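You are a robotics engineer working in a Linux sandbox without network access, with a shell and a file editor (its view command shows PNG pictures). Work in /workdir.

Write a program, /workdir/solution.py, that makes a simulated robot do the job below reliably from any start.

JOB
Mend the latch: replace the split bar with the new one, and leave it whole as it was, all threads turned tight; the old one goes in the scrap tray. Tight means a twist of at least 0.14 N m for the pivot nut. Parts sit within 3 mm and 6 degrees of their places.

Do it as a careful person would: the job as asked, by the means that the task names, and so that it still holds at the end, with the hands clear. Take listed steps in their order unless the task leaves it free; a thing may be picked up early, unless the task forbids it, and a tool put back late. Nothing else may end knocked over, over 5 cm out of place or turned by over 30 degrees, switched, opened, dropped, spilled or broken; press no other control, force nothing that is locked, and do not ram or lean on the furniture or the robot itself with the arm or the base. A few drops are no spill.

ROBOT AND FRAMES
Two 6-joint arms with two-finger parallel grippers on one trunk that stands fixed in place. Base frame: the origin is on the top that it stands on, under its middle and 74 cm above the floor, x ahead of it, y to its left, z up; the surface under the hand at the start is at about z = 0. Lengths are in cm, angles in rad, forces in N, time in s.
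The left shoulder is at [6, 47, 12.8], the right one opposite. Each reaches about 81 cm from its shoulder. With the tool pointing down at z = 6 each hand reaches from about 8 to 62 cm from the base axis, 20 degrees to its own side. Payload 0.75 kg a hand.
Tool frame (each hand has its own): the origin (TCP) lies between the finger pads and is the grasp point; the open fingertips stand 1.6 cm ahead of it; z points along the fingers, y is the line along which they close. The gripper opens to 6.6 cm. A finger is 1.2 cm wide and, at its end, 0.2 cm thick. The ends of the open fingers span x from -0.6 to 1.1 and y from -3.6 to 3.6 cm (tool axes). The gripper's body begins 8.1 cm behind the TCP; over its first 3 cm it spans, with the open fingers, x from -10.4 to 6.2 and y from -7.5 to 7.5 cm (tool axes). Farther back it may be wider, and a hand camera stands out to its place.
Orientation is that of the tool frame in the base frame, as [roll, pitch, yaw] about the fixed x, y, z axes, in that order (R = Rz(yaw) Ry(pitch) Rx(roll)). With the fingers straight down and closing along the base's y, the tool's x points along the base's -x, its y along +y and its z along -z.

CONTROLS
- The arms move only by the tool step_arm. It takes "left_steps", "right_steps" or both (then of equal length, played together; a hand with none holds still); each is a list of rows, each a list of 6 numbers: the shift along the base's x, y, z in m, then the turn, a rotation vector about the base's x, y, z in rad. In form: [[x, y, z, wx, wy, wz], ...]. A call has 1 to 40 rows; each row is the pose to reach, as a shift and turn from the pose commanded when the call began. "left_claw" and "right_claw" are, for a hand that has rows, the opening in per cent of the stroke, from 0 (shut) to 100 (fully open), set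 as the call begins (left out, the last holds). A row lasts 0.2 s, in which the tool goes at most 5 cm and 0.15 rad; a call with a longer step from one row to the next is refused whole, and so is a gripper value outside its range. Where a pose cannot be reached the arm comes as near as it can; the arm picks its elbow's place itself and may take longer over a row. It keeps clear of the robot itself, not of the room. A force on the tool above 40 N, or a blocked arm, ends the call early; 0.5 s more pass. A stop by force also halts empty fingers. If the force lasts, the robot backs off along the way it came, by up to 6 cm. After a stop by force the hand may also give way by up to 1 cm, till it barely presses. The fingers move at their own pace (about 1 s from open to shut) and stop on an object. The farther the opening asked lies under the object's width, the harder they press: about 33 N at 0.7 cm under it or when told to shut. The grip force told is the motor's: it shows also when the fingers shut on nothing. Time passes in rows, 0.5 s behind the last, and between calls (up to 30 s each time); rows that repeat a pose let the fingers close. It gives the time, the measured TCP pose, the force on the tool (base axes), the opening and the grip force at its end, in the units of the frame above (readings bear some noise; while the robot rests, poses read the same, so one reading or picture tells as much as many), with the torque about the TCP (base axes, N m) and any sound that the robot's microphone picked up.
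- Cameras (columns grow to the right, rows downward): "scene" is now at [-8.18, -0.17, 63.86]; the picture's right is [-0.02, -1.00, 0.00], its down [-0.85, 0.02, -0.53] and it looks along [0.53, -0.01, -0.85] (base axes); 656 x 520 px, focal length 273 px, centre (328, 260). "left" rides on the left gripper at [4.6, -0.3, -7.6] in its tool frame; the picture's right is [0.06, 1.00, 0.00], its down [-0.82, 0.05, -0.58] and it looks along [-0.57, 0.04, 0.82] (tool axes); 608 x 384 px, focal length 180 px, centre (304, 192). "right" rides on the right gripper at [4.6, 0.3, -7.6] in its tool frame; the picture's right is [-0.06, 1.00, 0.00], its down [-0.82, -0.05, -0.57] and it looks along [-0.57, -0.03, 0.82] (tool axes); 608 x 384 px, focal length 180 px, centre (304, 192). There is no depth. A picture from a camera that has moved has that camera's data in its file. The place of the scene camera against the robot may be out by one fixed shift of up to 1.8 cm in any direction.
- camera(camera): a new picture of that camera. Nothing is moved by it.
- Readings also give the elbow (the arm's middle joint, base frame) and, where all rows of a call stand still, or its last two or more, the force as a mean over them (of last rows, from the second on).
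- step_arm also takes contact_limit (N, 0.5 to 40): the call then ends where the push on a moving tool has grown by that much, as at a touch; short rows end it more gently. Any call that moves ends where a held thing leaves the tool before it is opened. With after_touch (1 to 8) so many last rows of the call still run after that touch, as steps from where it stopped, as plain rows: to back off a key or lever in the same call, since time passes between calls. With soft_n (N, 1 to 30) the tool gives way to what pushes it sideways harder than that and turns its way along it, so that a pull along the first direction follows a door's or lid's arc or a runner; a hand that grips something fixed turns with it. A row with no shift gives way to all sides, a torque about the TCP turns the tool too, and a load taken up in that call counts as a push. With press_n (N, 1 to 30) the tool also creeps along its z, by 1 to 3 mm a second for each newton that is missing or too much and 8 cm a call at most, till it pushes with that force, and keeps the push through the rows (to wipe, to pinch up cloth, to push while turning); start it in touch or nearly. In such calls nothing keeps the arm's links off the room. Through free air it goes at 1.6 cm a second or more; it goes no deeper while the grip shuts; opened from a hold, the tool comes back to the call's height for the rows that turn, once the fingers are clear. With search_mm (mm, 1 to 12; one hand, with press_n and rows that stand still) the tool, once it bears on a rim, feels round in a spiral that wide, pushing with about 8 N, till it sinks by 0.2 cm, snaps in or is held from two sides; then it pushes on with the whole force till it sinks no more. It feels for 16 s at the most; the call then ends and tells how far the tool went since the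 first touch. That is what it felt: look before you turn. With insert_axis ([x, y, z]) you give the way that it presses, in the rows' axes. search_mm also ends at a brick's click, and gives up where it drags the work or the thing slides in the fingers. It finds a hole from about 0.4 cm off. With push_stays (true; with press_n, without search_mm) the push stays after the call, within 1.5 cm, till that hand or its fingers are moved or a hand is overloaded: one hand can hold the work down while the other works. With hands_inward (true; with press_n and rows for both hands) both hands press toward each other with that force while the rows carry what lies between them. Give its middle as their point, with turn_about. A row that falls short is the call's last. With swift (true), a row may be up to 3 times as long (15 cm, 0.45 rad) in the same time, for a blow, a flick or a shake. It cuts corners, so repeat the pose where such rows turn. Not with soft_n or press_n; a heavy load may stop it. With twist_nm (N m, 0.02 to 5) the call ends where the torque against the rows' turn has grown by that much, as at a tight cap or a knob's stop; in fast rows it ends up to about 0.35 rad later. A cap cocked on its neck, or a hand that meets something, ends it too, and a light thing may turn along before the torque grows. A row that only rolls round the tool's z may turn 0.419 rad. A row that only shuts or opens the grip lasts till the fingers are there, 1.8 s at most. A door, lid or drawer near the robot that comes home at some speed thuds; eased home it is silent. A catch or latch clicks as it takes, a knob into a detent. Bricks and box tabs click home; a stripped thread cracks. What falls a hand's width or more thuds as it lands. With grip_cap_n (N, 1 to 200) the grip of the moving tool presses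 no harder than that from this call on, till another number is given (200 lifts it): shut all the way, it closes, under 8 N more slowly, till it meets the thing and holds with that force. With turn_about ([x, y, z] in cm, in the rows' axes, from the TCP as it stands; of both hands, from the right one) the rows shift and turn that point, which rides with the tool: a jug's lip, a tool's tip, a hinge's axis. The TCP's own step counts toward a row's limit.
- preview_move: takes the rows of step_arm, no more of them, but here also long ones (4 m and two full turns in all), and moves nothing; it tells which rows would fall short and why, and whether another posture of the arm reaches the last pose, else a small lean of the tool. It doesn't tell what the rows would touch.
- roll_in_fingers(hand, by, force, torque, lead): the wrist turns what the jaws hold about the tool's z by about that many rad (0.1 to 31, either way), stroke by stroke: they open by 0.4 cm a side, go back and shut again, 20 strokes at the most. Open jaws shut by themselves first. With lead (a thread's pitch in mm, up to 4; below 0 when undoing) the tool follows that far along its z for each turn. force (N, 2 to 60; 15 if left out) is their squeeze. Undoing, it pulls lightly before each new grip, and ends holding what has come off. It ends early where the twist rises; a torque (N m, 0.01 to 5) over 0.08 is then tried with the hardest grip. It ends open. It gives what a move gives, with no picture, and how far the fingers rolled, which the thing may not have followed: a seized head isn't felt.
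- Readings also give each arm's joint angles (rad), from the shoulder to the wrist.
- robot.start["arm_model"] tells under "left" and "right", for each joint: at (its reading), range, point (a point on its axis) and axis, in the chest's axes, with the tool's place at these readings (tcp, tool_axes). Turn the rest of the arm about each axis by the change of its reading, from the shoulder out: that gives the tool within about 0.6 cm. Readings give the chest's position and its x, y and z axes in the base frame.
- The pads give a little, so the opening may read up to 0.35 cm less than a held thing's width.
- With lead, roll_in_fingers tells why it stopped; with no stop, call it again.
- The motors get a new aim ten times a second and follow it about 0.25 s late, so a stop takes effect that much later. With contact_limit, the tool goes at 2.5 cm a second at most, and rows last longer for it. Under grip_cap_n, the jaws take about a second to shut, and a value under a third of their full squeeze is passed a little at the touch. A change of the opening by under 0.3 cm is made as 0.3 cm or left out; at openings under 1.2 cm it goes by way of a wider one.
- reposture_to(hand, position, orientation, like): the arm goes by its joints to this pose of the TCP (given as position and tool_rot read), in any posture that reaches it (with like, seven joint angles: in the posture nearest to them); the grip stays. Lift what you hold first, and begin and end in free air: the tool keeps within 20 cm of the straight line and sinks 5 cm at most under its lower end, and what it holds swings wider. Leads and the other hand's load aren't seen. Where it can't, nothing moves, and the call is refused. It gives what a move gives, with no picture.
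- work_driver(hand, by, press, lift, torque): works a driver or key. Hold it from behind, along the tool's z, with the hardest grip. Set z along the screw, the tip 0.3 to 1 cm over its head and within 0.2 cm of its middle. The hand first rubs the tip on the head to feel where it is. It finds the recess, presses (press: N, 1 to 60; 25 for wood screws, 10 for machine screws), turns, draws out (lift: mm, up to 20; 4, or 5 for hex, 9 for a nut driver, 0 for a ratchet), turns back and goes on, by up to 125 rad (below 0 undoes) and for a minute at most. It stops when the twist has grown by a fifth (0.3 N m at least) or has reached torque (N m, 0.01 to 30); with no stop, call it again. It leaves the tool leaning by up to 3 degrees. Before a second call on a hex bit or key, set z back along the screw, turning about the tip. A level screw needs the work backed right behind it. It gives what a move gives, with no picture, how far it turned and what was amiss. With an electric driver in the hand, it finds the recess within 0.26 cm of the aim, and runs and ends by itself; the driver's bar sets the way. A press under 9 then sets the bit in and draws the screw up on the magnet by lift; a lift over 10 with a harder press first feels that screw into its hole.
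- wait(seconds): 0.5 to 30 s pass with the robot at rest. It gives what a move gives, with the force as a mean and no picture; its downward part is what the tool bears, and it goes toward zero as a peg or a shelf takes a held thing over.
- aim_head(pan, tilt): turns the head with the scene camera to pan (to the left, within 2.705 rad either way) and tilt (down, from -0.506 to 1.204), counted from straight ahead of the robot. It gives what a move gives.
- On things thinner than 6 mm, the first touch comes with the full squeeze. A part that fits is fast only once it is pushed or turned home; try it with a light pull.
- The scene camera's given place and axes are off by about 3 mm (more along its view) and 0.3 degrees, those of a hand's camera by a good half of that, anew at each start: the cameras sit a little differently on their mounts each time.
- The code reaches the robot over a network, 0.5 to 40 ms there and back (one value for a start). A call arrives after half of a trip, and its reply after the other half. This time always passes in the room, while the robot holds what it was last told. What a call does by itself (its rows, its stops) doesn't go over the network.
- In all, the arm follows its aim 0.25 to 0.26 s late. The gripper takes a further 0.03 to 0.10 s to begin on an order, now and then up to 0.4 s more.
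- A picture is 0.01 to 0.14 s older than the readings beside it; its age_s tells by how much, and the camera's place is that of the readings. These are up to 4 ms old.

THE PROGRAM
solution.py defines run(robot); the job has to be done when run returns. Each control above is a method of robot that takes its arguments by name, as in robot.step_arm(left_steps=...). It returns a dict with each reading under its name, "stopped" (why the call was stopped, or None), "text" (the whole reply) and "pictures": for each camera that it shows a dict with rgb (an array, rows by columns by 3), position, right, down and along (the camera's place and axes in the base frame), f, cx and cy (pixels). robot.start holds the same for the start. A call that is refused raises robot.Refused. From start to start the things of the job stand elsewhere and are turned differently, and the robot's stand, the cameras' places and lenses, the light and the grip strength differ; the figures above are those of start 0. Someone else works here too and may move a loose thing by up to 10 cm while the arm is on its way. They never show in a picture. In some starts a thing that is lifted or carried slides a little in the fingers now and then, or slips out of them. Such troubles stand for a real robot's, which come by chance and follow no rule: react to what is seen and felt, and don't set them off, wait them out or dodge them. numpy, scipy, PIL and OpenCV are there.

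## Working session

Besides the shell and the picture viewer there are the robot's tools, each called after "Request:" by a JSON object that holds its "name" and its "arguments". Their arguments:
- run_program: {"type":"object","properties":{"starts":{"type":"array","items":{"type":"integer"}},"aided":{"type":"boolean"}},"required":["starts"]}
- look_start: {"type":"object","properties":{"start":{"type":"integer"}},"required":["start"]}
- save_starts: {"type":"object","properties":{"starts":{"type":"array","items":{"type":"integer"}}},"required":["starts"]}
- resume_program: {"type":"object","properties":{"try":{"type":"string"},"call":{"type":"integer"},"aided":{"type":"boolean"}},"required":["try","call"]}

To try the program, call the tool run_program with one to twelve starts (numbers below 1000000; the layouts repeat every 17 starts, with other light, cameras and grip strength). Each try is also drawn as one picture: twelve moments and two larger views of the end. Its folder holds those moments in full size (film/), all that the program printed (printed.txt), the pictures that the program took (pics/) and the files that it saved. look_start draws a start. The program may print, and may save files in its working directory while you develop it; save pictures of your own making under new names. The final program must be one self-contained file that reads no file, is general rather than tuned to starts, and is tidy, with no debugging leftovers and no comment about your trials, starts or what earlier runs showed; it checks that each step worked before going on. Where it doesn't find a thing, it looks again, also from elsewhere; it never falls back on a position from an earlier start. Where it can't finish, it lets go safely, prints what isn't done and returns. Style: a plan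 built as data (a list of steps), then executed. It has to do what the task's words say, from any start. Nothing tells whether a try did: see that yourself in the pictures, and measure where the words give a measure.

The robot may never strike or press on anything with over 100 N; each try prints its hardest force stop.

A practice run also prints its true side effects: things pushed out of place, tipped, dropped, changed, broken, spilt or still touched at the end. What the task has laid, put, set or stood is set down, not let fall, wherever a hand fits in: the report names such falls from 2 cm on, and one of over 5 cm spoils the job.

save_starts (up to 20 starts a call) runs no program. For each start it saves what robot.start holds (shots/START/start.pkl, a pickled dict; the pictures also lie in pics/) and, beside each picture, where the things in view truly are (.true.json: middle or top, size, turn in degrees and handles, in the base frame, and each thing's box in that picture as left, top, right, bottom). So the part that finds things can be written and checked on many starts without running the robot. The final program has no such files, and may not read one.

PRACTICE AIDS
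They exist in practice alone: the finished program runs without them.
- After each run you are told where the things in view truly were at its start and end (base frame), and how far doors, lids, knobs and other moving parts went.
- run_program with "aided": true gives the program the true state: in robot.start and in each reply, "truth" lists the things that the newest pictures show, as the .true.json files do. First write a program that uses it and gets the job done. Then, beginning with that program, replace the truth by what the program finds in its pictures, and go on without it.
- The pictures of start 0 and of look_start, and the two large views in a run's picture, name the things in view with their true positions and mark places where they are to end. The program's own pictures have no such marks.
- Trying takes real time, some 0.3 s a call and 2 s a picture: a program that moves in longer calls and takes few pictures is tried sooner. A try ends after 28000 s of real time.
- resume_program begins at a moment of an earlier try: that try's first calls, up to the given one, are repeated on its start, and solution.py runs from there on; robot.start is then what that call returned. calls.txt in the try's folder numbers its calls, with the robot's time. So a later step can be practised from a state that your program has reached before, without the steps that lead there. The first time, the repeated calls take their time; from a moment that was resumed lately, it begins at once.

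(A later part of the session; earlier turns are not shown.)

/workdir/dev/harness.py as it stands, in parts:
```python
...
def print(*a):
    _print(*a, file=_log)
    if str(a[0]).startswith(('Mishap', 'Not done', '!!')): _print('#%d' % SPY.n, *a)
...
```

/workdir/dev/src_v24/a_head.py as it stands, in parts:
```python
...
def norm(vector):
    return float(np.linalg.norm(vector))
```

```bash
cd /workdir && dev/l.py 028_start20 137 250 "new bar" 150 | cut -c1-150 | grep -v "2x\[0 0 -0.25" | grep -v " board " | head -130
```

```text
#137 camera right new bar[16.0,-16.4,2.0] y48.0 t0
   fit51 old bar sup 0.87 ext 104 at [37.96 -41.17 0.53] yaw 90.7 tilt 0.4
@@@ step 3 lay the split bar in the scrap tray OK calls 137 real 256 s
#138 r t257 11x[-16.9 16.36 0.31 -0.01 0.01 0.84] {claw: 65.15} p [8.58,-25.45,8.13] r [3.128,-0.01,-2.383] F [1.0,0.1,2.8] w 4.34
#139 camera right new bar[16.0,-16.4,2.0] y48.0 t0
   fit54 new bar sup 0.84 ext 97 at [16.93 -16.28 0.24] yaw 137.5 tilt 1.6
   fit55 new bar sup 0.82 ext 96 at [16.92 -16.31 0.29] yaw 137.6 tilt 2.0
#140 r t259 2x[-0.58 0.2 -2.03 -0.02 0.02 -0.01] p [8.14,-25.26,6.1] r [3.126,-0.038,-2.393] F [0.5,0.3,1.6] w 4.34
#141 camera right new bar[16.0,-16.4,2.0] y48.0 t0
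   fit58 new bar sup 0.78 ext 99 at [16.95 -16.28 0.21] yaw 137.4 tilt 1.6
   fit59 new bar sup 0.79 ext 100 at [16.96 -16.28 0.2] yaw 137.4 tilt 1.6
   fit60 new bar sup 0.80 ext 101 at [16.97 -16.27 0.18] yaw 137.4 tilt 1.5
   fit61 new bar sup 0.79 ext 96 at [16.98 -16.24 0.19] yaw -42.6 tilt 1.5
   fit62 new bar sup 0.41 ext 51 at [21.45 -11.39 0.07] yaw -42.6 tilt 1.3
   fit63 new bar sup 0.40 ext 45 at [22.48 -10.25 0.23] yaw 137.4 tilt 0.5
   fit64 new bar sup 0.56 ext 86 at [14.3 -19.12 0.47] yaw -42.5 tilt 0.5
   fit65 new bar sup 0.54 ext 82 at [15.07 -18.29 0.64] yaw 137.6 tilt 1.3
#142 r t267 3x[-0.15 -0.01 -3.51 0 0 0.01] {'contact_limit': 12} p [8.14,-25.33,2.44] r [3.126,-0.037,-2.388] F [0.6,-0.1,2.9] w 4.34
#143 r t268 2x[0.03 0.6 0.79 0.03 -0.01 -0.] p [8.1,-25.29,2.68] r [3.122,-0.03,-2.388] F [1.9,1.1,-3.6] w 4.34
#144 r t269 1x[0 0 0 0 0 0.] {claw: 0.0} p [8.05,-25.25,2.7] r [3.121,-0.032,-2.391] F [0.2,1.5,0.6] w 2.77
#145 r t272 12x[0.04 -0.04 6.68 0.01 0 0.] {'contact_limit': 20} p [8.06,-25.17,9.27] r [3.122,-0.026,-2.386] F [0.1,0.7,-4.7] w 2.77
#146 camera right new bar[16.0,-16.5,5.4] y48.0 t15
   fit68 new bar sup 0.75 ext 79 at [16.55 -16.67 3.5] yaw 137.8 tilt 16.2
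   fit69 new bar sup 0.82 ext 82 at [16.66 -16.58 3.31] yaw 137.9 tilt 15.4
#147 r t275 4x[-0.51 -0.79 -0.07 0.18 -0.2 -0.] {'contact_limit': 20} p [7.67,-25.58,9.57] r [3.115,0.255,-2.381] F [0.8,5.9,0.1] w 2.77
#148 r t277 5x[0.69 4.38 -0.01 -0.01 -0.01 0.03] p [8.2,-21.65,9.21] r [3.135,0.255,-2.355] F [0.6,-4.0,-0.8] w 2.76
#149 camera right new bar[16.2,-12.2,7.6] y50.0 t4
   fit72 new bar sup 0.80 ext 75 at [17.1 -12.14 5.42] yaw 139.8 tilt 5.1
   fit73 new bar sup 0.83 ext 75 at [17.16 -12.08 5.35] yaw 139.8 tilt 4.8
#150 r t279 3x[-0.35 -0.64 -4.18 0.05 -0.05 0.01] p [7.98,-21.9,5.61] r [3.127,0.329,-2.349] F [0.8,-0.3,1.8] w 2.77
#151 r t282 9x[0.06 -0.03 -3.88 0 0 -0.] {'contact_limit': 8} p [8.01,-21.88,2.6] r [3.135,0.335,-2.352] F [0.7,2.7,-3.2] w 2.77 ["stopped in row 8 : 
#152 r t283 1x[0 0 0 0 0 0.] {claw: 65.15} p [8.02,-21.92,2.61] r [3.135,0.337,-2.351] F [0.1,4.0,-1.6] w 4.26
#153 r t284 4x[-0.06 0.25 5.46 0.02 0 0.] p [8.06,-21.95,7.68] r [3.136,0.337,-2.351] F [1.0,0.5,-3.6] w 4.26
#154 camera right new bar[15.8,-12.3,2.0] y50.0 t0
   fit76 new bar sup 0.82 ext 86 at [16.58 -12.31 0.02] yaw 140.2 tilt 1.2
   fit77 new bar sup 0.78 ext 85 at [16.51 -12.33 0.06] yaw 140.3 tilt 1.9
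#155 r t287 8x[0.2 -0.05 -0.13 -0.28 0.25 0.01] {claw: 65.15} p [8.06,-21.63,8.16] r [3.131,-0.021,-2.342] F [-1.3,0.8,2.8] w 4.26
#156 camera right new bar[15.8,-12.3,2.0] y50.0 t0
   fit80 new bar sup 0.80 ext 94 at [16.69 -12.17 0.35] yaw 140.1 tilt 1.9
   fit81 new bar sup 0.81 ext 94 at [16.7 -12.19 0.37] yaw 140.1 tilt 2.3
#157 r t289 2x[0.11 0.08 -2.01 -0.01 0.02 -0.] p [8.16,-21.51,6.27] r [3.13,-0.044,-2.342] F [-1.8,0.0,2.3] w 4.26
#158 camera right new bar[15.8,-12.3,2.0] y50.0 t0
   fit84 new bar sup 0.76 ext 98 at [16.73 -12.12 0.3] yaw 140.0 tilt 1.8
   fit85 new bar sup 0.78 ext 99 at [16.75 -12.13 0.29] yaw 140.1 tilt 2.0
   fit86 new bar sup 0.79 ext 100 at [16.75 -12.11 0.27] yaw 140.0 tilt 1.7
   fit87 new bar sup 0.79 ext 95 at [16.76 -12.09 0.28] yaw -40.0 tilt 1.6
   fit88 new bar sup 0.39 ext 47 at [20.96 -7.07 0.36] yaw 140.0 tilt 0.6
   fit89 new bar sup 0.41 ext 52 at [20.54 -7.58 0.27] yaw -40.0 tilt 1.0
   fit90 new bar sup 0.45 ext 34 at [25.1 -2.17 0.2] yaw 140.0 tilt 0.1
   fit91 new bar sup 0.38 ext 32 at [24.9 -2.28 1.44] yaw 140.3 tilt 4.8
   fit92 new bar sup 0.41 ext 30 at [25.83 -1.31 0.22] yaw -40.1 tilt 0.6
   fit93 new bar sup 0.29 ext 33 at [23.84 -3.52 1.21] yaw -39.4 tilt 5.5
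#159 r t298 3x[0.04 0.05 -3.59 0 0 -0.] {'contact_limit': 12} p [8.22,-21.54,2.75] r [3.127,-0.037,-2.349] F [-0.3,-0.4,4.2] w 4.26
#160 r t299 2x[0.13 0.39 0.18 0 0 -0.] p [8.2,-21.5,2.64] r [3.131,-0.042,-2.349] F [-0.5,-4.1,-0.5] w 4.26
#161 r t300 2x[0.13 0.47 0.68 0.03 -0.01 0.] p [8.3,-21.28,2.86] r [3.126,-0.032,-2.345] F [0.2,0.8,-3.3] w 4.26
#162 r t301 1x[0 0 0 0 0 0.] {claw: 0.0} p [8.37,-21.2,2.92] r [3.126,-0.026,-2.351] F [-0.3,1.6,-0.1] w 2.76
#163 r t304 12x[-0.02 -0.18 6.41 0 0 -0.] {'contact_limit': 20} p [8.28,-21.27,9.12] r [3.126,-0.033,-2.346] F [0.0,0.7,-5.4] w 2.76
#164 camera right new bar[15.7,-12.5,5.3] y50.0 t14
   fit96 new bar sup 0.72 ext 75 at [16.28 -12.65 3.45] yaw 139.9 tilt 15.9
   fit97 new bar sup 0.82 ext 82 at [16.4 -12.54 3.2] yaw 140.1 tilt 14.9
#165 r t306 4x[-0.63 -0.84 0.02 0.19 -0.18 0.] {'contact_limit': 20} p [7.81,-21.76,9.55] r [3.117,0.239,-2.349] F [1.1,4.6,-0.7] w 2.76
#166 r t309 5x[0.81 4.65 -0.14 -0.01 -0.01 -0.] p [8.39,-17.54,9.2] r [3.128,0.243,-2.344] F [-1.1,-4.6,-1.6] w 2.76
#167 camera right new bar[16.1,-8.1,7.3] y50.0 t5
   fit100 new bar sup 0.85 ext 79 at [16.99 -8.14 5.12] yaw 140.4 tilt 6.1
#168 r t311 3x[-0.46 -0.53 -3.96 0.06 -0.07 -0.] p [8.32,-17.42,5.68] r [3.126,0.349,-2.353] F [0.8,0.1,2.9] w 2.76
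#169 r t313 9x[-0.12 -0.35 -4.05 -0.01 0 0.] {'contact_limit': 8} p [8.24,-17.84,2.65] r [3.138,0.34,-2.342] F [0.1,0.7,-1.1] w 2.76 ["stopped in row 
#170 r t314 1x[0 0 0 0 0 0.] {claw: 65.15} p [8.14,-17.98,2.61] r [3.138,0.332,-2.346] F [0.4,0.8,-1.4] w 4.36
#171 r t315 4x[-0.04 0.31 5.52 0.02 0 -0.] p [8.2,-17.79,7.69] r [3.135,0.339,-2.354] F [0.7,1.2,-2.2] w 4.36
#172 camera right new bar[15.8,-8.3,2.0] y51.0 t0
   fit103 new bar sup 0.81 ext 87 at [16.57 -8.37 0.06] yaw 140.8 tilt 1.1
   fit104 new bar sup 0.77 ext 86 at [16.53 -8.39 0.09] yaw 140.9 tilt 1.4
#173 r t318 8x[0.1 -0.12 -0.1 -0.28 0.25 0.02] {claw: 65.15} p [8.07,-17.57,8.5] r [3.129,-0.016,-2.334] F [0.0,1.2,2.5] w 4.36
#174 camera right new bar[15.8,-8.3,2.0] y51.0 t0
   fit107 new bar sup 0.81 ext 94 at [16.65 -8.23 0.38] yaw 140.7 tilt 2.1
   fit108 new bar sup 0.81 ext 93 at [16.64 -8.24 0.4] yaw 140.7 tilt 2.3
#175 r t320 2x[0.19 0.11 -2.05 -0.01 0.02 0.] p [8.17,-17.54,6.36] r [3.121,-0.045,-2.33] F [-1.1,0.0,1.0] w 4.36
#176 camera right new bar[15.8,-8.3,2.0] y51.0 t0
   fit111 new bar sup 0.79 ext 99 at [16.7 -8.18 0.28] yaw 140.7 tilt 1.7
   fit112 new bar sup 0.80 ext 99 at [16.71 -8.17 0.27] yaw 140.7 tilt 1.7
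   fit113 new bar sup 0.81 ext 100 at [16.71 -8.16 0.24] yaw 140.7 tilt 1.6
   fit114 new bar sup 0.80 ext 96 at [16.73 -8.14 0.25] yaw -39.3 tilt 1.6
   fit115 new bar sup 0.38 ext 44 at [21.8 -1.92 0.34] yaw 140.7 tilt 0.4
   fit116 new bar sup 0.40 ext 47 at [21.03 -2.9 0.16] yaw -39.4 tilt 1.2
   fit117 new bar sup 0.57 ext 87 at [14.22 -11.16 0.52] yaw -39.2 tilt 0.7
   fit118 new bar sup 0.56 ext 85 at [15.54 -9.57 0.6] yaw 140.8 tilt 0.3
#177 r t328 3x[0.14 -0.03 -3.68 0.01 -0.01 -0.01] {'contact_limit': 12} p [8.42,-17.55,2.76] r [3.124,-0.035,-2.339] F [0.2,1.3,2.0] w 4.36
#178 r t329 1x[0 0 0 0 0 0.] {claw: 0.0} p [8.42,-17.6,2.73] r [3.124,-0.035,-2.339] F [0.4,0.8,5.6] w 2.77
#179 r t333 12x[0.05 0.44 7.26 0.03 0 -0.] {'contact_limit': 20} p [8.43,-17.55,9.0] r [3.124,-0.034,-2.335] F [0.2,0.8,-5.6] w 2.77
#180 camera right new bar[15.8,-8.5,5.3] y51.0 t14
   fit121 new bar sup 0.71 ext 75 at [16.47 -8.7 3.39] yaw 140.6 tilt 15.8
   fit122 new bar sup 0.82 ext 84 at [16.59 -8.59 3.17] yaw 140.7 tilt 14.8
#181 r t335 4x[-0.5 -0.84 0.05 0.19 -0.18 -0.] {'contact_limit': 20} p [8.09,-17.98,9.55] r [3.114,0.238,-2.337] F [1.4,5.2,-1.0] w 2.77
#182 r t338 7x[3.44 8.69 -0.28 -0.01 -0.01 -0.02] p [11.13,-9.74,9.08] r [3.126,0.241,-2.353] F [-0.7,-4.9,-2.3] w 2.76
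#183 camera right new bar[19.0,-0.3,7.5] y50.0 t4
   fit125 new bar sup 0.81 ext 77 at [19.95 -0.26 5.27] yaw 139.9 tilt 5.4
   fit126 new bar sup 0.81 ext 76 at [20.01 -0.19 5.18] yaw 139.9 tilt 5.0
#184 r t340 3x[-0.41 -0.39 -3.88 0.06 -0.06 0.01] p [11.19,-9.76,5.74] r [3.124,0.328,-2.349] F [0.3,0.0,2.8] w 2.77
#185 r t342 9x[-0.11 -0.07 -3.97 0 0 -0.] {'contact_limit': 8} p [11.16,-9.49,2.67] r [3.112,0.34,-2.361] F [0.1,1.3,-0.2] w 2.76 ["stopped in row 9 :
#186 r t343 1x[0 0 0 0 0 0.] {claw: 65.15} p [11.15,-9.76,2.6] r [3.121,0.33,-2.365] F [-0.4,-1.5,-0.6] w 4.26
#187 r t345 4x[0 0.3 5.62 0.02 0 -0.] p [11.08,-9.59,7.67] r [3.114,0.332,-2.36] F [-1.4,0.5,-3.5] w 4.26
#188 camera right new bar[18.9,0.0,2.0] y50.0 t0
   fit129 new bar sup 0.85 ext 87 at [19.77 0.07 0.05] yaw 139.9 tilt 1.2
   fit130 new bar sup 0.80 ext 85 at [19.72 0.04 0.09] yaw 139.9 tilt 1.7
Mishap: the new bar could not be brought to its place
#189 r t347 3x[-0.05 -0.05 3.67 0 0 0.01] p [11.1,-9.62,11.22] r [3.116,0.332,-2.362] F [0.0,0.0,-4.5] w 4.26
#190 r t349 7x[0.33 0.08 -3.99 -0.29 0.24 0.01] {claw: 65.15} p [11.24,-9.04,8.32] r [3.129,-0.019,-2.351] F [-0.5,0.4,2.1] w 4.26
#191 camera right new bar[18.9,0.0,2.0] y50.0 t0
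   fit133 new bar sup 0.82 ext 95 at [19.86 0.19 0.36] yaw 139.8 tilt 2.0
   fit134 new bar sup 0.83 ext 96 at [19.87 0.17 0.39] yaw 139.8 tilt 2.3
#192 r t351 2x[0.11 0.2 -2.03 -0.01 0.02 0.] p [11.28,-8.78,6.29] r [3.123,-0.039,-2.351] F [0.0,0.4,2.7] w 4.26
#193 camera right new bar[18.9,0.0,2.0] y50.0 t0
   fit137 new bar sup 0.76 ext 97 at [19.9 0.23 0.28] yaw 139.7 tilt 1.7
   fit138 new bar sup 0.76 ext 98 at [19.89 0.24 0.28] yaw 139.7 tilt 1.7
   fit139 new bar sup 0.77 ext 99 at [19.91 0.23 0.25] yaw 139.7 tilt 1.7
   fit140 new bar sup 0.77 ext 94 at [19.92 0.25 0.25] yaw -40.3 tilt 1.6
   fit141 new bar sup 0.39 ext 49 at [23.88 4.95 0.33] yaw 139.7 tilt 0.7
   fit142 new bar sup 0.43 ext 54 at [23.45 4.43 0.28] yaw -40.2 tilt 1.0
   fit143 new bar sup 0.56 ext 87 at [17.34 -2.75 0.55] yaw -40.2 tilt 0.6
   fit144 new bar sup 0.43 ext 71 at [16.42 -3.88 0.54] yaw 139.8 tilt 0.7
#194 r t358 3x[0.11 -0.11 -3.61 0 0 0.] {'contact_limit': 12} p [11.42,-8.87,2.8] r [3.126,-0.035,-2.348] F [-0.6,0.8,2.8] w 4.26
#195 r t359 1x[0 0 0 0 0 0.] {claw: 0.0} p [11.38,-8.9,2.73] r [3.128,-0.035,-2.348] F [-1.5,-0.4,4.2] w 2.77
#196 r t363 12x[0.13 0.51 7.46 0.03 -0.01 -0.01] {'contact_limit': 20} p [11.49,-8.96,8.96] r [3.13,-0.042,-2.349] F [0.0,1.3,-4.8] w 2.76
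#197 camera right new bar[18.9,-0.2,5.3] y50.0 t14
   fit147 new bar sup 0.66 ext 69 at [19.59 -0.35 3.52] yaw 139.6 tilt 15.7
   fit148 new bar sup 0.82 ext 85 at [19.73 -0.23 3.21] yaw 139.8 tilt 14.6
#198 r t366 4x[-0.58 -0.89 0.47 0.17 -0.17 -0.] {'contact_limit': 20} p [11.27,-9.48,9.82] r [3.124,0.209,-2.351] F [1.2,6.7,-1.3] w 2.76
#199 r t368 3x[-0.08 -0.15 0.02 0 -0.01 -0.] p [11.19,-9.65,9.88] r [3.126,0.215,-2.355] F [1.1,6.8,-0.6] w 2.76
#200 camera right new bar[19.0,-0.4,7.2] y50.0 t9
   fit151 new bar sup 0.81 ext 73 at [19.86 -0.4 5.01] yaw 139.7 tilt 9.7
   fit152 new bar sup 0.81 ext 74 at [19.87 -0.39 4.98] yaw 139.7 tilt 9.6
```

```bash
cd /workdir && cat > dev/droop.py <<'E'
import re,glob,sys,numpy as np
for f in sorted(sum((glob.glob('/workdir/runs/%s*/log.txt'%a) for a in sys.argv[1:]),[])):
    out=[];held=None
    for l in open(f):
        m=re.match(r'#(\d+) ([lr]) .* p \[([^]]*)\] r \[([^]]*)\].* w (\S+)',l)
        if m:
            p=np.array(eval('['+m.group(3)+']')); w=float(m.group(5))
            if "claw': 0.0" in l and 2.55<w<2.9: held=[int(m.group(1)),p,None,[]]; out.append(held)
            elif held and not 2.55<w<2.9: held=None
            continue
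        if held and ' camera ' in l:
            bars=[(n,np.array(eval('['+c+']')),float(t)) for n,c,t in re.findall(r'(split bar|new bar)\[([^]]*)\] y\S+ t(\S+)',l)]
            if not bars: continue
            if held[2] is None:
                n,c,t=min(bars,key=lambda b:np.linalg.norm(b[1][:2]-held[1][:2])-b[1][2]); held[2]=(n,np.linalg.norm(c[:2]-held[1][:2]))
            held[3]+=[int(t) for n,c,t in bars if n==held[2][0]]
    print(f.split('/')[3],' | '.join('%s d%.0f z%.1f %s'%(h[2][0][0],h[2][1],h[1][2],','.join(map(str,h[3][:5]))) for h in out if h[2] and h[2][1]>8))
E
python3 dev/droop.py 023 024 025 028
```

```text
024_start10 n d10 z1.7 1,4,1,0,0
024_start12 s d10 z3.7 0,0,1,1
024_start13 s d11 z4.3 0,0,0,1,2 | n d10 z2.8 12,8,2,0,0
024_start14 s d10 z3.9 0,0,0,3,1 | n d10 z2.3 0,5,2,3,3
024_start15 s d10 z4.4 0,0,0,4 | n d10 z2.1 0,2,2,5,3
024_start16 n d10 z2.4 0,1,0,3,3
024_start17 s d10 z4.2 0,0,1,1 | n d10 z2.2 0,1,1,2,3
024_start18 s d10 z3.9 0,0,0,1,1 | n d11 z1.9 0,2,1,1,1
024_start19 s d10 z3.8 0,0,1,1 | n d11 z2.1 0,1,1,0,0
024_start6 
024_start8 
024_start9 s d11 z4.0 0,0,0,1,2 | n d11 z1.7 0,2,0,0,0
025_start14 
025_start15 
025_start18 
025_start6 
028_start12 s d12 z3.8 0,0,1,1 | n d11 z1.6 0,1,0,0,0
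028_start13 s d12 z4.5 0,0,0,1,2 | n d12 z2.8 13 | n d12 z2.8 1,2,1,3,3 | n d12 z4.5 1,1,1,0,2
028_start14 s d11 z3.9 0,0,0,1,1 | n d11 z1.8 0,2,1,0,0
028_start15 s d11 z4.3 0,0,0,0,0 | n d12 z2.1 0,2,2,0,1
028_start16 s d12 z4.3 0,0,0,3,3 | n d11 z2.2 1,1,1,1,1
028_start18 s d11 z3.9 0,0,1,1 | n d13 z2.0 1,2,1,0,0
028_start20 s d12 z4.0 0,0,1,2,2 | n d12 z2.7 15,4 | n d11 z2.9 14,5 | n d12 z2.7 14,4 | n d11 z2.7 14,9 | n d12 z2.6 5,1,1,1,5 | n d11 z2.2 0,0,0,0,0
028_start24 s d12 z3.8 0,0,1,1 | n d11 z1.9 4 | n d12 z6.0 9,10,1,2,3 | n d12 z1.6 0,1,0,0,0
028_start28 n d9 z4.0 0,0,0,0,0 | n d12 z2.2 0,2,0,1,1
028_start6 s d11 z3.9 0,0,0,2,2 | n d12 z2.0 0,1,1,1,0
028_start8 s d12 z4.4 0,0,2,3 | n d12 z2.3 0,2,2,0,1
028_start9 s d12 z4.0 0,0,1,2 | n d12 z1.7 1,2,0,0,0
```

```bash
cd /workdir && cat > dev/shoves.py <<'E'
import re,glob,sys,numpy as np
for f in sorted(sum((glob.glob('/workdir/runs/%s*/log.txt'%a) for a in sys.argv[1:]),[])):
    out=[];n=0;prev=''
    L=[l for l in open(f) if not l.startswith(('     fit','==='))]
    for i,l in enumerate(L):
        if l.startswith('@@@'):
            s=int(l.split()[2])
            if s in (4,5,7): out.append('step%d:%s'%(s,n))
            n=0
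        elif l.startswith('Mishap') and 'go on' in l: out.append('X%d'%n); n=0
        elif re.match(r'#\d+ [lr] t\d+ 8x',l) and '{' not in l and ' camera ' in L[i-1] and re.match(r'#\d+ [lr] t\d+ (2x\[ ?0\.\s+0\.\s+-0.25|8x)',L[i-2]): n+=1
    print(f.split('/')[3],*out)
E
python3 dev/shoves.py 024 025 026 027 028; dev/l.py 028_start12 196 312 "staple" 150 | cut -c1-150 | grep -v " board " | head -100
```

```text
024_start10 step4:0 step5:0 step7:1
024_start12
024_start13 step4:0 step5:1 step7:0
024_start14 step4:2 step5:0 step7:0
024_start15 step4:2 step5:1 step7:1
024_start16 X7 X7 step4:1 step5:0 step7:2
024_start17 step4:3 step5:0 step7:1
024_start18 step4:2 step5:0 step7:0
024_start19 step4:1 step5:0 step7:0
024_start6
024_start8
024_start9 step4:0 step5:0 step7:1
025_start14
025_start15
025_start18
025_start6
026_start9
027_start9
028_start12 step4:0 X7 X7 step5:0 step7:0
028_start13 X0 X5 step4:1 step5:0 step7:2
028_start14 step4:1 step5:0 step7:0
028_start15 step4:2 step5:0 step7:1
028_start16 step4:3 step5:0 step7:3
028_start18 step4:1 step5:1 step7:1
028_start20 X5 step4:1 step5:0 step7:1
028_start24 X1 step4:1 step5:0
028_start28 step4:1 step5:0 step7:1
028_start6 step4:1 step5:0 step7:1
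028_start8 step4:1 step5:1 step7:1
028_start9 step4:1 step5:0 step7:1
#196 camera left staple[32.1,-5.2,3.6] y0.0 t0
   fit75 new bar sup 0.96 ext 100 at [37.4 -3.64 2.19] yaw 1.9 tilt 0.0
@@@ step 4 set the new bar on the stud OK calls 196 real 354 s
#197 l t339 17x[-13.1 28.68 15.95 -0.06 -0.03 1.56] p [24.95,35.43,26.35] r [3.122,0.049,3.124] F [2.8,-3.6,2.8] w 4.35
#198 r t343 17x[7.31 31.45 -14.23 -0.07 0.06 1.58] {claw: 59.09} p [32.4,-5.66,10.06] r [-3.124,-0.044,-1.522] F [-3.9,-7.2,-1.7] w 3.9
#199 camera right staple[32.1,-5.2,3.6] y0.0 t0
   fit77 staple sup 0.99 ext 82 at [31.36 -4.81 2.31] yaw 89.7 tilt 0.1
#200 r t345 2x[-0.01 0.21 -3.11 -0.02 -0.02 -0.02] p [32.49,-5.27,7.5] r [-3.103,-0.053,-1.531] F [1.0,0.9,3.0] w 3.9
#201 r t346 2x[0.11 0.32 1.47 0.02 -0.02 -0.] p [32.48,-5.24,7.64] r [-3.089,-0.063,-1.532] F [-0.3,-1.4,-3.0] w 3.9
#202 camera right staple[32.1,-5.2,3.6] y0.0 t0
   fit79 staple sup 0.98 ext 104 at [31.38 -4.84 2.33] yaw 90.0 tilt 0.1
#203 r t349 3x[0.2 -0.51 -4.5 -0.01 0.02 0.] {'contact_limit': 12} p [32.53,-5.17,4.37] r [-3.089,-0.051,-1.529] F [0.4,0.0,2.2] w 3.9
#204 r t350 1x[0 0 0 0 0 0.] {claw: 0.0} p [32.54,-5.16,4.25] r [-3.088,-0.047,-1.529] F [0.8,2.0,5.2] w 2.28
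#205 r t353 7x[0.23 0.38 4.56 0.02 -0.01 -0.] {'contact_limit': 20} p [32.54,-5.17,7.25] r [-3.094,-0.056,-1.525] F [-0.7,0.2,-3.5] w 2.28
#206 camera right staple[32.2,-5.3,6.6] y0.0 t1
   fit81 staple sup 0.98 ext 105 at [31.53 -4.88 5.28] yaw 90.0 tilt 1.1
#207 r t358 23x[6.33 -2.66 -0.58 0.11 -0.05 -1.57] p [39.17,-7.73,7.92] r [-3.081,0.075,-3.098] F [-5.7,-6.7,-0.3] w 2.28
#208 camera right staple[38.7,-7.7,7.1] y-90.0 t2
   fit83 new bar sup 0.93 ext 163 at [37.48 -3.67 2.1] yaw 2.0 tilt 0.5
#209 camera right staple[38.8,-7.7,7.1] y-90.0 t2
   fit85 staple sup 0.81 ext 90 at [38.13 -7.3 5.76] yaw -0.2 tilt 0.5
   fit86 staple sup 0.80 ext 90 at [38.12 -7.31 5.78] yaw -0.2 tilt 0.9
#210 r t361 2x[-0.81 0.01 -0.44 0.02 -0.01 0.] p [38.67,-7.84,6.63] r [-3.084,0.077,-3.096] F [8.0,8.2,-1.5] w 2.28
#211 camera right staple[38.3,-7.8,5.9] y-90.0 t2
   fit88 staple sup 0.90 ext 99 at [37.64 -7.36 4.54] yaw -0.1 tilt 0.5
#212 r t364 9x[0.2 -0.6 -1.75 -0.01 0.01 -0.01] p [38.48,-8.06,6.1] r [-3.095,0.079,-3.095] F [-1.0,-0.4,2.2] w 2.28
#213 r t366 9x[0.2 -0.05 -0.06 0 0.01 -0.] p [38.64,-8.08,5.99] r [-3.095,0.072,-3.096] F [0.4,2.2,1.1] w 2.28
#214 r t367 2x[0 0 -0.25 0 0 0.] p [38.66,-8.12,5.8] r [-3.095,0.072,-3.096] F [-0.5,1.2,2.7] w 2.28
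#215 r t368 2x[0 0 -0.25 0 0 0.] p [38.67,-8.09,5.64] r [-3.096,0.073,-3.096] F [1.1,1.4,1.9] w 2.28
#216 r t369 2x[0 0 -0.25 0 0 0.] p [38.68,-8.08,5.39] r [-3.096,0.073,-3.096] F [0.9,0.5,1.5] w 2.28
#217 r t370 2x[0 0 -0.25 0 0 0.] p [38.7,-8.07,5.12] r [-3.096,0.072,-3.096] F [0.1,1.8,1.5] w 2.28
#218 r t370 2x[0 0 -0.25 0 0 0.] p [38.7,-8.09,4.88] r [-3.096,0.072,-3.096] F [0.0,1.5,4.0] w 2.28
#219 r t372 2x[0 0 -0.25 0 0 0.] p [38.71,-8.1,4.88] r [-3.096,0.072,-3.098] F [0.3,2.0,7.8] w 2.28
#220 camera right staple[38.3,-8.0,4.1] y-90.0 t2
   fit90 staple sup 0.81 ext 89 at [37.71 -7.5 2.71] yaw 0.1 tilt 0.9
   fit91 staple sup 0.80 ext 80 at [37.69 -7.5 2.71] yaw 0.1 tilt 1.7
#221 r t374 8x[-0.04 -0.06 0 0 0 -0.] p [38.65,-8.13,4.87] r [-3.093,0.07,-3.098] F [-0.2,1.2,8.2] w 2.28
#222 camera right staple[38.2,-8.0,4.1] y-90.0 t2
   fit94 staple sup 0.81 ext 80 at [37.64 -7.53 2.72] yaw 0.1 tilt 1.4
   fit95 staple sup 0.82 ext 83 at [37.63 -7.53 2.72] yaw 0.1 tilt 1.8
#223 r t378 8x[0 -0.08 0 0 0 0.] p [38.65,-8.11,4.88] r [-3.088,0.075,-3.098] F [1.7,2.9,9.4] w 2.28
#224 camera right staple[38.2,-8.0,4.1] y-90.0 t2
   fit98 staple sup 0.81 ext 81 at [37.67 -7.57 2.7] yaw -0.2 tilt 1.9
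   fit99 staple sup 0.80 ext 81 at [37.67 -7.56 2.7] yaw -0.2 tilt 2.1
#225 r t381 8x[-0.05 -0.08 0 0 0 -0.] p [38.63,-8.14,4.89] r [-3.088,0.074,-3.098] F [2.1,4.4,9.6] w 2.28
#226 camera right staple[38.2,-8.0,4.1] y-90.0 t2
   fit102 staple sup 0.77 ext 76 at [37.6 -7.51 2.76] yaw 0.3 tilt 1.9
   fit103 staple sup 0.76 ext 76 at [37.6 -7.5 2.77] yaw 0.3 tilt 1.7
#227 r t384 8x[0.04 -0.1 0.01 0 0 0.] p [38.63,-8.12,4.92] r [-3.084,0.08,-3.095] F [0.6,1.8,3.8] w 2.28
#228 camera right staple[38.2,-8.0,4.1] y-90.0 t2
   fit105 staple sup 0.82 ext 82 at [37.57 -7.55 2.73] yaw 0.4 tilt 2.1
   fit106 staple sup 0.83 ext 83 at [37.58 -7.54 2.74] yaw 0.4 tilt 2.2
#229 r t387 8x[0.09 -0.07 0.01 0 0 0.] p [38.63,-8.11,4.92] r [-3.082,0.086,-3.091] F [1.3,4.3,8.5] w 2.28
#230 camera right staple[38.2,-8.0,4.1] y-90.0 t2
   fit109 staple sup 0.77 ext 78 at [37.66 -7.51 2.75] yaw 0.3 tilt 3.0
   fit110 staple sup 0.77 ext 77 at [37.67 -7.51 2.75] yaw 0.3 tilt 3.1
#231 r t390 8x[-0.03 -0.13 0 -0.01 0 0.] p [38.63,-8.13,4.94] r [-3.075,0.084,-3.091] F [1.6,2.7,6.7] w 2.28
#232 camera right staple[38.2,-8.1,4.1] y-90.0 t2
   fit113 staple sup 0.78 ext 77 at [37.64 -7.6 2.77] yaw 0.0 tilt 2.5
   fit114 staple sup 0.78 ext 77 at [37.63 -7.59 2.78] yaw -0.0 tilt 2.0
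#233 r t393 8x[0.13 -0.06 0.01 0 -0.01 0.] p [38.66,-8.1,4.94] r [-3.077,0.089,-3.088] F [1.8,4.1,6.6] w 2.29
Mishap: the staple does not go on
#234 r t395 6x[0.13 0.25 3.25 0.01 0 -0.] {'contact_limit': 20} p [38.67,-8.76,6.19] r [-3.048,0.059,-3.1] F [0.7,1.3,-4.0] w 2.28
#235 camera right staple[38.2,-8.8,5.3] y-91.0 t1
   fit116 staple sup 0.90 ext 87 at [37.58 -8.35 4.] yaw -0.4 tilt 2.4
#236 r t397 2x[0.33 -0.49 1.61 0.03 0.02 -0.01] {'contact_limit': 20} p [39.11,-8.98,8.03] r [-3.086,0.045,-3.107] F [3.3,5.6,-2.2] w 2.28
#237 r t398 3x[-0.31 1.06 -0.95 -0.01 0.01 0.] p [39.24,-8.45,8.17] r [-3.091,0.049,-3.107] F [-5.4,-5.4,-1.1] w 2.28
#238 camera right staple[38.8,-8.4,7.4] y-91.0 t3
   fit118 new bar sup 0.93 ext 147 at [37.49 -3.69 2.09] yaw 2.0 tilt 0.7
#239 camera right staple[38.8,-8.4,7.4] y-91.0 t3
   fit120 staple sup 0.83 ext 82 at [38.2 -7.96 6.01] yaw -0.9 tilt 0.8
   fit121 staple sup 0.84 ext 83 at [38.2 -7.95 6.01] yaw -0.9 tilt 1.1
#240 r t401 2x[-0.64 0.16 -1.65 -0.02 0.01 0.01] p [38.8,-8.0,6.91] r [-3.082,0.04,-3.095] F [1.0,0.4,2.3] w 2.28
#241 camera right staple[38.4,-7.9,6.1] y-90.0 t2
   fit123 staple sup 0.93 ext 91 at [37.67 -7.51 4.78] yaw 0.1 tilt 0.2
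#242 r t403 9x[0.32 -0.38 -0.88 0 0 -0.01] p [38.65,-8.02,5.93] r [-3.072,0.042,-3.093] F [-1.8,-1.6,0.0] w 2.28
#243 r t406 9x[0.1 -0.09 0.12 0.01 0 -0.] p [38.76,-8.23,5.92] r [-3.075,0.04,-3.1] F [-3.0,-3.8,0.6] w 2.28
#244 r t408 9x[-0.01 0.12 0.13 0.01 0 0.] p [38.72,-8.03,6.14] r [-3.089,0.043,-3.096] F [-1.2,-0.5,1.2] w 2.28
#245 r t410 9x[0.03 -0.08 -0.09 -0.01 0 -0.] p [38.69,-8.08,6.12] r [-3.077,0.044,-3.098] F [-0.5,0.3,2.4] w 2.28
#246 r t411 2x[0 0 -0.25 0 0 0.] p [38.72,-8.0,5.98] r [-3.079,0.045,-3.098] F [0.0,-0.3,1.9] w 2.28
#247 r t412 2x[0 0 -0.25 0 0 0.] p [38.69,-8.05,5.63] r [-3.079,0.045,-3.098] F [1.1,0.8,2.0] w 2.28
#248 r t413 2x[0 0 -0.25 0 0 0.] p [38.73,-8.08,5.51] r [-3.077,0.044,-3.098] F [-1.1,-1.1,3.6] w 2.28
#249 r t414 2x[0 0 -0.25 0 0 0.] p [38.79,-8.1,5.2] r [-3.077,0.045,-3.098] F [0.1,0.5,2.6] w 2.28
#250 r t415 2x[0 0 -0.25 0 0 0.] p [38.77,-8.12,4.94] r [-3.079,0.046,-3.1] F [-0.4,0.3,1.8] w 2.28
#251 r t416 2x[0 0 -0.25 0 0 0.] p [38.75,-8.14,4.89] r [-3.079,0.046,-3.1] F [0.5,0.8,6.5] w 2.28
#252 r t417 2x[0 0 -0.25 0 0 0.] p [38.76,-8.14,4.88] r [-3.079,0.046,-3.1] F [0.2,1.9,11.2] w 2.28
#253 camera right staple[38.3,-8.0,4.1] y-91.0 t2
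   fit125 staple sup 0.81 ext 80 at [37.66 -7.51 2.74] yaw -0.2 tilt 0.6
   fit126 staple sup 0.82 ext 79 at [37.66 -7.5 2.74] yaw -0.2 tilt 0.4
#254 r t420 8x[-0.01 -0.07 0 0 0 0.] p [38.74,-8.14,4.9] r [-3.075,0.047,-3.098] F [-0.7,0.3,8.0] w 2.28
#255 camera right staple[38.3,-8.0,4.1] y-90.0 t2
   fit129 staple sup 0.75 ext 74 at [37.65 -7.52 2.75] yaw -0.0 tilt 0.5
   fit130 staple sup 0.75 ext 74 at [37.65 -7.5 2.76] yaw -0.0 tilt 0.3
#256 r t423 8x[0 -0.08 0 0 0 0.] p [38.73,-8.14,4.9] r [-3.075,0.047,-3.096] F [-3.4,-3.4,5.1] w 2.28
#257 camera right staple[38.3,-8.0,4.1] y-90.0 t2
   fit132 staple sup 0.79 ext 77 at [37.64 -7.52 2.76] yaw -0.0 tilt 0.5
   fit133 staple sup 0.80 ext 77 at [37.64 -7.5 2.77] yaw -0.1 tilt 0.2
#258 r t426 8x[0 -0.09 0.01 0 0 0.] p [38.71,-8.14,4.91] r [-3.07,0.049,-3.096] F [-1.5,-0.7,8.3] w 2.28
#259 camera right staple[38.3,-8.0,4.1] y-90.0 t1
   fit136 staple sup 0.75 ext 74 at [37.61 -7.52 2.78] yaw 0.0 tilt 0.5
```

```bash
cd /workdir && dev/l.py 028_start8 107 117 "split bar" 170 ; echo; dev/l.py 028_start14 91 98 "staple" 170; echo;  dev/l.py 028_start8 126 156 "split bar,board" 150
```

```text
#107 r t201 17x[-7.97 -26.99 14.32 0.09 0.04 -1.57] p [24.54,-35.63,25.9] r [3.138,0.082,-3.044] F [2.7,2.5,3.3] w 3.89
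#108 l t205 17x[12.65 -32.49 -17.33 -0.08 -0.06 -1.57] {claw: 65.15} p [37.34,3.73,8.75] r [-3.042,-0.002,1.626] F [-7.2,9.4,-1.4] w 4.29
#109 camera left split bar[37.7,-9.0,4.2] y-90.0 t0
#110 l t207 2x[0.34 -0.08 -2.08 -0.02 0.02 -0.01] p [37.51,3.18,7.08] r [-3.033,0.029,1.611] F [1.7,-3.1,3.0] w 4.29
#111 l t208 2x[0.13 0.33 1.24 -0.01 -0.01 0.01] p [37.55,3.5,6.91] r [-3.025,0.023,1.616] F [8.5,-11.3,-0.1] w 4.29
#112 l t209 2x[0.41 -0.33 1.41 -0.03 -0.03 0.] p [37.76,3.44,7.89] r [-3.035,0.04,1.615] F [-1.2,1.0,-3.5] w 4.29
#113 camera left split bar[37.7,-9.0,4.2] y-90.0 t0
#114 l t211 3x[-0.15 0.17 -4.89 0.02 0.02 0.] {'contact_limit': 12} p [37.92,3.37,7.59] r [-3.044,0.047,1.614] F [-1.5,2.8,-2.1] w 4.29 ["stopped in row 1 : the force on 
Mishap: the fingers met something on their way to the old bar
#115 l t212 3x[0.09 -0.07 4.7 -0.01 -0.01 0.] p [37.93,3.37,11.44] r [-3.044,0.047,1.616] F [-0.6,0.7,-3.8] w 4.29
#116 l t214 4x[-0.47 0.09 -2.5 0.03 0.03 -0.01] {claw: 65.15} p [37.84,3.46,10.43] r [-3.04,0.044,1.623] F [3.4,-5.1,1.6] w 4.29
#117 camera left split bar[37.7,-9.0,4.2] y-90.0 t0

#91 l t172 9x[4.76 -18.49 0.93 0.01 0.01 -0.] {claw: 59.09} p [38.24,1.75,10.71] r [-3.126,-0.007,-3.103] F [-7.0,9.7,-2.5] w 3.88
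#92 camera left staple[38.3,2.0,3.6] y-90.0 t0
#93 l t173 2x[0.12 0.66 -1.69 0 0.01 -0.01] p [38.08,2.15,8.11] r [-3.138,-0.023,-3.11] F [7.6,-10.9,-0.5] w 3.88
#94 l t174 2x[0.2 -0.17 1.09 -0.02 -0.01 0.] p [38.19,2.24,8.7] r [-3.131,-0.021,-3.11] F [0.7,-0.3,-3.2] w 3.88
#95 camera left staple[38.3,2.0,3.6] y-90.0 t0
#96 l t176 3x[-0.56 -0.05 -4.97 0.02 0.02 0.] {'contact_limit': 12} p [38.33,2.07,8.66] r [-3.121,-0.014,-3.11] F [3.6,-4.8,1.3] w 3.88 ["stopped in row 1 : the force on 
Mishap: the fingers met something on their way to the staple
#97 l t177 2x[0.07 -0.09 3. -0.01 -0.01 0.] p [38.28,2.15,10.6] r [-3.126,-0.018,-3.11] F [-1.3,1.3,-2.4] w 3.88
#98 l t183 27x[-0.08 0 0.7 0.02 -0.13 -2.91] {claw: 59.09} p [38.48,2.11,12.76] r [3.137,0.024,0.271] F [-6.3,6.2,-1.2] w 3.88

#126 camera left split bar[38.8,-8.7,7.7] y-84.0 t2
   fit39 board sup 0.97 ext 154 at [36.98 3.71 0.03] yaw -0.8 tilt 0.1
   fit40 old bar sup 0.87 ext 100 at [38.06 -8.01 5.55] yaw 6.3 tilt 1.5
#127 l t229 2x[-0.28 0.26 0.79 -0.01 -0.01 0.01] {'contact_limit': 20} p [37.65,3.68,9.5] r [-3.03,0.026,1.719] F [9.0,-11.2,-0.8] w 2.75
#128 l t234 16x[-26.99 -0.35 -0.23 0.02 0.03 0.24] p [10.75,3.42,10.07] r [-3.044,0.009,1.958] F [1.2,-5.7,-1.8] w 2.75
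#129 camera left split bar[14.4,-8.7,10.6] y-71.0 t3
   fit41 board sup 0.94 ext 48 at [37.12 5.19 0.16] yaw 1.4 tilt 1.7
   fit42 old bar sup 0.93 ext 108 at [14.1 -7.7 7.85] yaw 20.2 tilt 1.2
#130 l t235 3x[0.18 -0.04 -5.07 0.01 0.02 0.] p [10.55,3.32,6.09] r [-3.025,0.012,1.956] F [-0.9,-1.0,1.7] w 2.75
#131 l t236 2x[0.08 -0.26 -0.63 0.01 0 -0.] p [10.61,3.38,5.21] r [-3.027,-0.002,1.955] F [-1.9,3.5,0.4] w 2.75
#132 l t239 9x[-0.07 0.24 -4.1 0.01 0 -0.] {'contact_limit': 8} p [10.74,3.25,2.25] r [-3.025,0.0,1.957] F [0.0,-0.7,1.2] w 2.75 ["stopped in row 9 : 
#133 l t240 1x[0 0 0 0 0 0.] {claw: 65.15} p [10.69,3.37,2.25] r [-3.026,-0.007,1.954] F [-1.2,2.5,-0.8] w 4.26
#134 l t241 4x[0.07 -0.27 5.67 -0.02 0 0.] p [10.75,3.26,6.96] r [-3.027,-0.011,1.951] F [0.4,0.7,-4.3] w 4.26
#135 camera left split bar[13.9,-9.0,2.0] y-73.0 t0
   fit43 board sup 0.93 ext 33 at [37.26 5.11 0.16] yaw 1.5 tilt 2.8
   fit44 old bar sup 0.98 ext 110 at [13.69 -7.57 -0.61] yaw 19.1 tilt 2.8
#136 l t245 15x[14.19 33.12 18.41 0.1 0.05 1.23] p [24.85,35.63,26.34] r [-3.091,-0.082,-3.096] F [-0.8,-0.5,-3.5] w 4.26
#137 r t250 21x[-10.08 27.26 -19.47 -0.12 -0.05 1.9] {claw: 65.15} p [14.65,-8.55,6.53] r [-3.068,0.018,-1.147] F [0.4,0.6,2.0] w 4.29
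#138 camera right split bar[13.9,-9.0,2.0] y-73.0 t0
   fit45 board sup 0.66 ext 56 at [36.55 4.19 -0.07] yaw 0.2 tilt 1.3
   fit46 board sup 0.67 ext 57 at [36.48 4.15 -0.05] yaw 0.1 tilt 1.5
   fit47 old bar sup 0.57 ext 68 at [13.2 -8.18 -0.59] yaw 17.6 tilt 2.7
   fit48 old bar sup 0.71 ext 87 at [13.24 -8.38 0.04] yaw 17.4 tilt 0.6
   fit49 old bar sup 0.65 ext 87 at [12.48 -5.97 0.06] yaw -162.6 tilt 0.2
   fit50 old bar sup 0.59 ext 81 at [12.73 -6.76 0.06] yaw 17.4 tilt 0.3
   fit51 old bar sup 0.19 ext 8 at [14.19 37.98 0.06] yaw -178.5 tilt 0.6
   fit52 old bar sup 0.18 ext 9 at [13.79 37.84 -0.07] yaw -0.2 tilt 0.3
   fit53 old bar sup 0.39 ext 61 at [10.48 0.42 0.09] yaw -162.6 tilt 0.3
   fit54 old bar sup 0.42 ext 59 at [10.1 1.62 0.16] yaw 17.4 tilt 0.4
Mishap: the old bar is not where it was
#139 r t257 3x[0.03 0.18 4.99 0.02 0 0.] p [14.49,-8.77,10.3] r [-3.081,0.005,-1.143] F [-0.4,-0.5,-3.6] w 4.29
#140 r t259 8x[0.09 6.59 8.51 0 0.04 -0.52] {claw: 100.0} p [14.82,-2.11,19.35] r [-3.096,0.024,-1.658] F [0.3,-9.1,-4.1] w 6.58
#141 camera right split bar[13.9,-9.0,2.0] y-73.0 t0
   fit55 board sup 0.73 ext 121 at [37.26 3.28 0.07] yaw -0.9 tilt 0.2
   fit56 board sup 0.73 ext 121 at [37.27 3.28 0.06] yaw -0.8 tilt 0.3
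   fit57 old bar sup 0.59 ext 69 at [13.13 -8.21 0.11] yaw -162.9 tilt 0.6
   fit58 old bar sup 0.81 ext 80 at [13.16 -8.24 0.1] yaw 17.0 tilt 0.5
   fit59 old bar sup 0.71 ext 44 at [15.34 -15.34 0.07] yaw -162.9 tilt 0.2
   fit60 old bar sup 0.71 ext 44 at [15.34 -15.34 0.07] yaw 17.1 tilt 0.2
   fit61 old bar sup 0.00 ext 0 at [1.4 22.15 0.] yaw -168.0 tilt 0.0
   fit62 old bar sup 0.00 ext 0 at [1.4 22.15 0.] yaw 12.0 tilt 0.0
#142 r t266 8x[-0.04 -10.13 -12.45 -0.02 -0.02 0.47] {claw: 65.15} p [14.32,-11.83,7.63] r [-3.087,0.019,-1.185] F [-0.4,1.1,3.3] w 4.29
#143 camera right split bar[13.9,-9.0,2.0] y-73.0 t0
   fit63 board sup 0.64 ext 49 at [36.58 4.04 -0.06] yaw 0.8 tilt 0.5
   fit64 board sup 0.79 ext 58 at [35.28 3.22 0.68] yaw 0.0 tilt 3.0
   fit65 old bar sup 0.30 ext 45 at [14.52 -8.25 0.09] yaw 18.0 tilt 0.5
   fit66 old bar sup 0.82 ext 104 at [14.87 -7.91 -1.86] yaw 18.0 tilt 1.3
#144 r t268 2x[0.58 -0.17 -2.44 -0.02 0.03 0.02] p [14.99,-11.96,5.1] r [-3.121,0.012,-1.166] F [-1.2,0.2,2.3] w 4.29
#145 camera right split bar[13.9,-9.0,2.0] y-73.0 t0
   fit67 board sup 0.86 ext 44 at [36.97 3.6 -0.3] yaw -0.3 tilt 0.4
   fit68 old bar sup 0.83 ext 105 at [14.74 -7.96 -1.99] yaw 18.1 tilt 1.1
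   fit69 old bar sup 0.83 ext 106 at [14.76 -7.94 -1.99] yaw 18.0 tilt 2.2
#146 r t271 3x[-0.14 -0.1 -3.69 0 0.01 0.] {'contact_limit': 12} p [14.81,-12.04,1.58] r [-3.127,0.017,-1.163] F [-1.2,1.3,10.2] w 4.26
#147 r t272 2x[0.21 0.66 0.3 0.01 -0.01 -0.01] p [14.84,-12.02,1.58] r [-3.127,0.014,-1.168] F [-3.1,-7.7,5.8] w 4.23
#148 r t273 1x[0 0 0 0 0 0.] {claw: 0.0} p [15.07,-11.86,1.56] r [-3.124,0.014,-1.169] F [-1.4,-5.0,3.4] w 2.73
#149 r t277 16x[0.02 0.06 9.65 0.02 -0.01 -0.] {'contact_limit': 20} p [15.01,-11.86,10.24] r [-3.128,0.01,-1.17] F [-1.1,-0.4,-4.8] w 2.73
#150 camera right split bar[14.0,-8.8,10.7] y-71.0 t1
   fit70 board sup 0.64 ext 57 at [37.5 3.53 0.21] yaw -0.8 tilt 0.8
   fit71 board sup 0.71 ext 61 at [36.92 2.98 0.62] yaw -1.7 tilt 1.7
   fit72 old bar sup 0.86 ext 102 at [14.77 -7.83 6.64] yaw 19.0 tilt 1.2
#151 r t284 25x[15.67 -24.88 -0.24 0 0.08 -1.9] p [30.27,-36.29,10.86] r [3.131,-0.005,-3.063] F [-4.7,-2.0,-2.0] w 2.73
#152 camera right split bar[34.3,-36.4,11.0] y-180.0 t3
   fit73 board sup 0.30 ext 52 at [38.45 3.71 1.59] yaw -1.3 tilt 1.6
   fit74 board sup 0.71 ext 120 at [39.1 2.84 -2.56] yaw 0.7 tilt 3.2
   fit75 tray sup 0.80 ext 95 at [35.89 -36.23 -0.09] yaw 89.8 tilt 0.1
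   fit76 tray sup 0.80 ext 95 at [35.89 -36.24 -0.11] yaw 89.8 tilt 0.4
   fit77 tray sup 0.81 ext 97 at [35.73 -36.23 -0.05] yaw 89.8 tilt 0.1
   fit78 tray sup 0.60 ext 63 at [27.63 -36.2 -0.08] yaw 89.7 tilt 0.1
   fit79 tray sup 0.08 ext 6 at [33.41 -43.31 0.] yaw 90.5 tilt 0.1
#153 camera right split bar[34.4,-36.4,11.0] y180.0 t3
   fit80 board sup 0.71 ext 120 at [37.02 3.78 -0.01] yaw -0.1 tilt 0.1
   fit81 board sup 0.71 ext 120 at [37.03 3.83 -0.02] yaw -0.1 tilt 0.2
   fit82 old bar sup 0.98 ext 110 at [33.17 -35.64 8.92] yaw -90.5 tilt 3.0
#154 r t290 4x[2.12 -0.84 -6.19 -0.02 -0.04 0.01] p [32.78,-36.87,5.13] r [-3.135,0.046,-3.072] F [0.8,1.0,1.4] w 2.73
#155 r t292 10x[0.04 -0.03 -4.05 0 0 0.01] {'contact_limit': 8} p [32.86,-36.9,2.05] r [-3.133,0.049,-3.063] F [0.0,0.0,3.1] w 2.73 ["stopped in row 9
#156 r t293 1x[0 0 0 0 0 0.] {claw: 65.15} p [32.85,-36.9,2.06] r [-3.133,0.047,-3.061] F [0.8,-0.1,0.4] w 4.32
```

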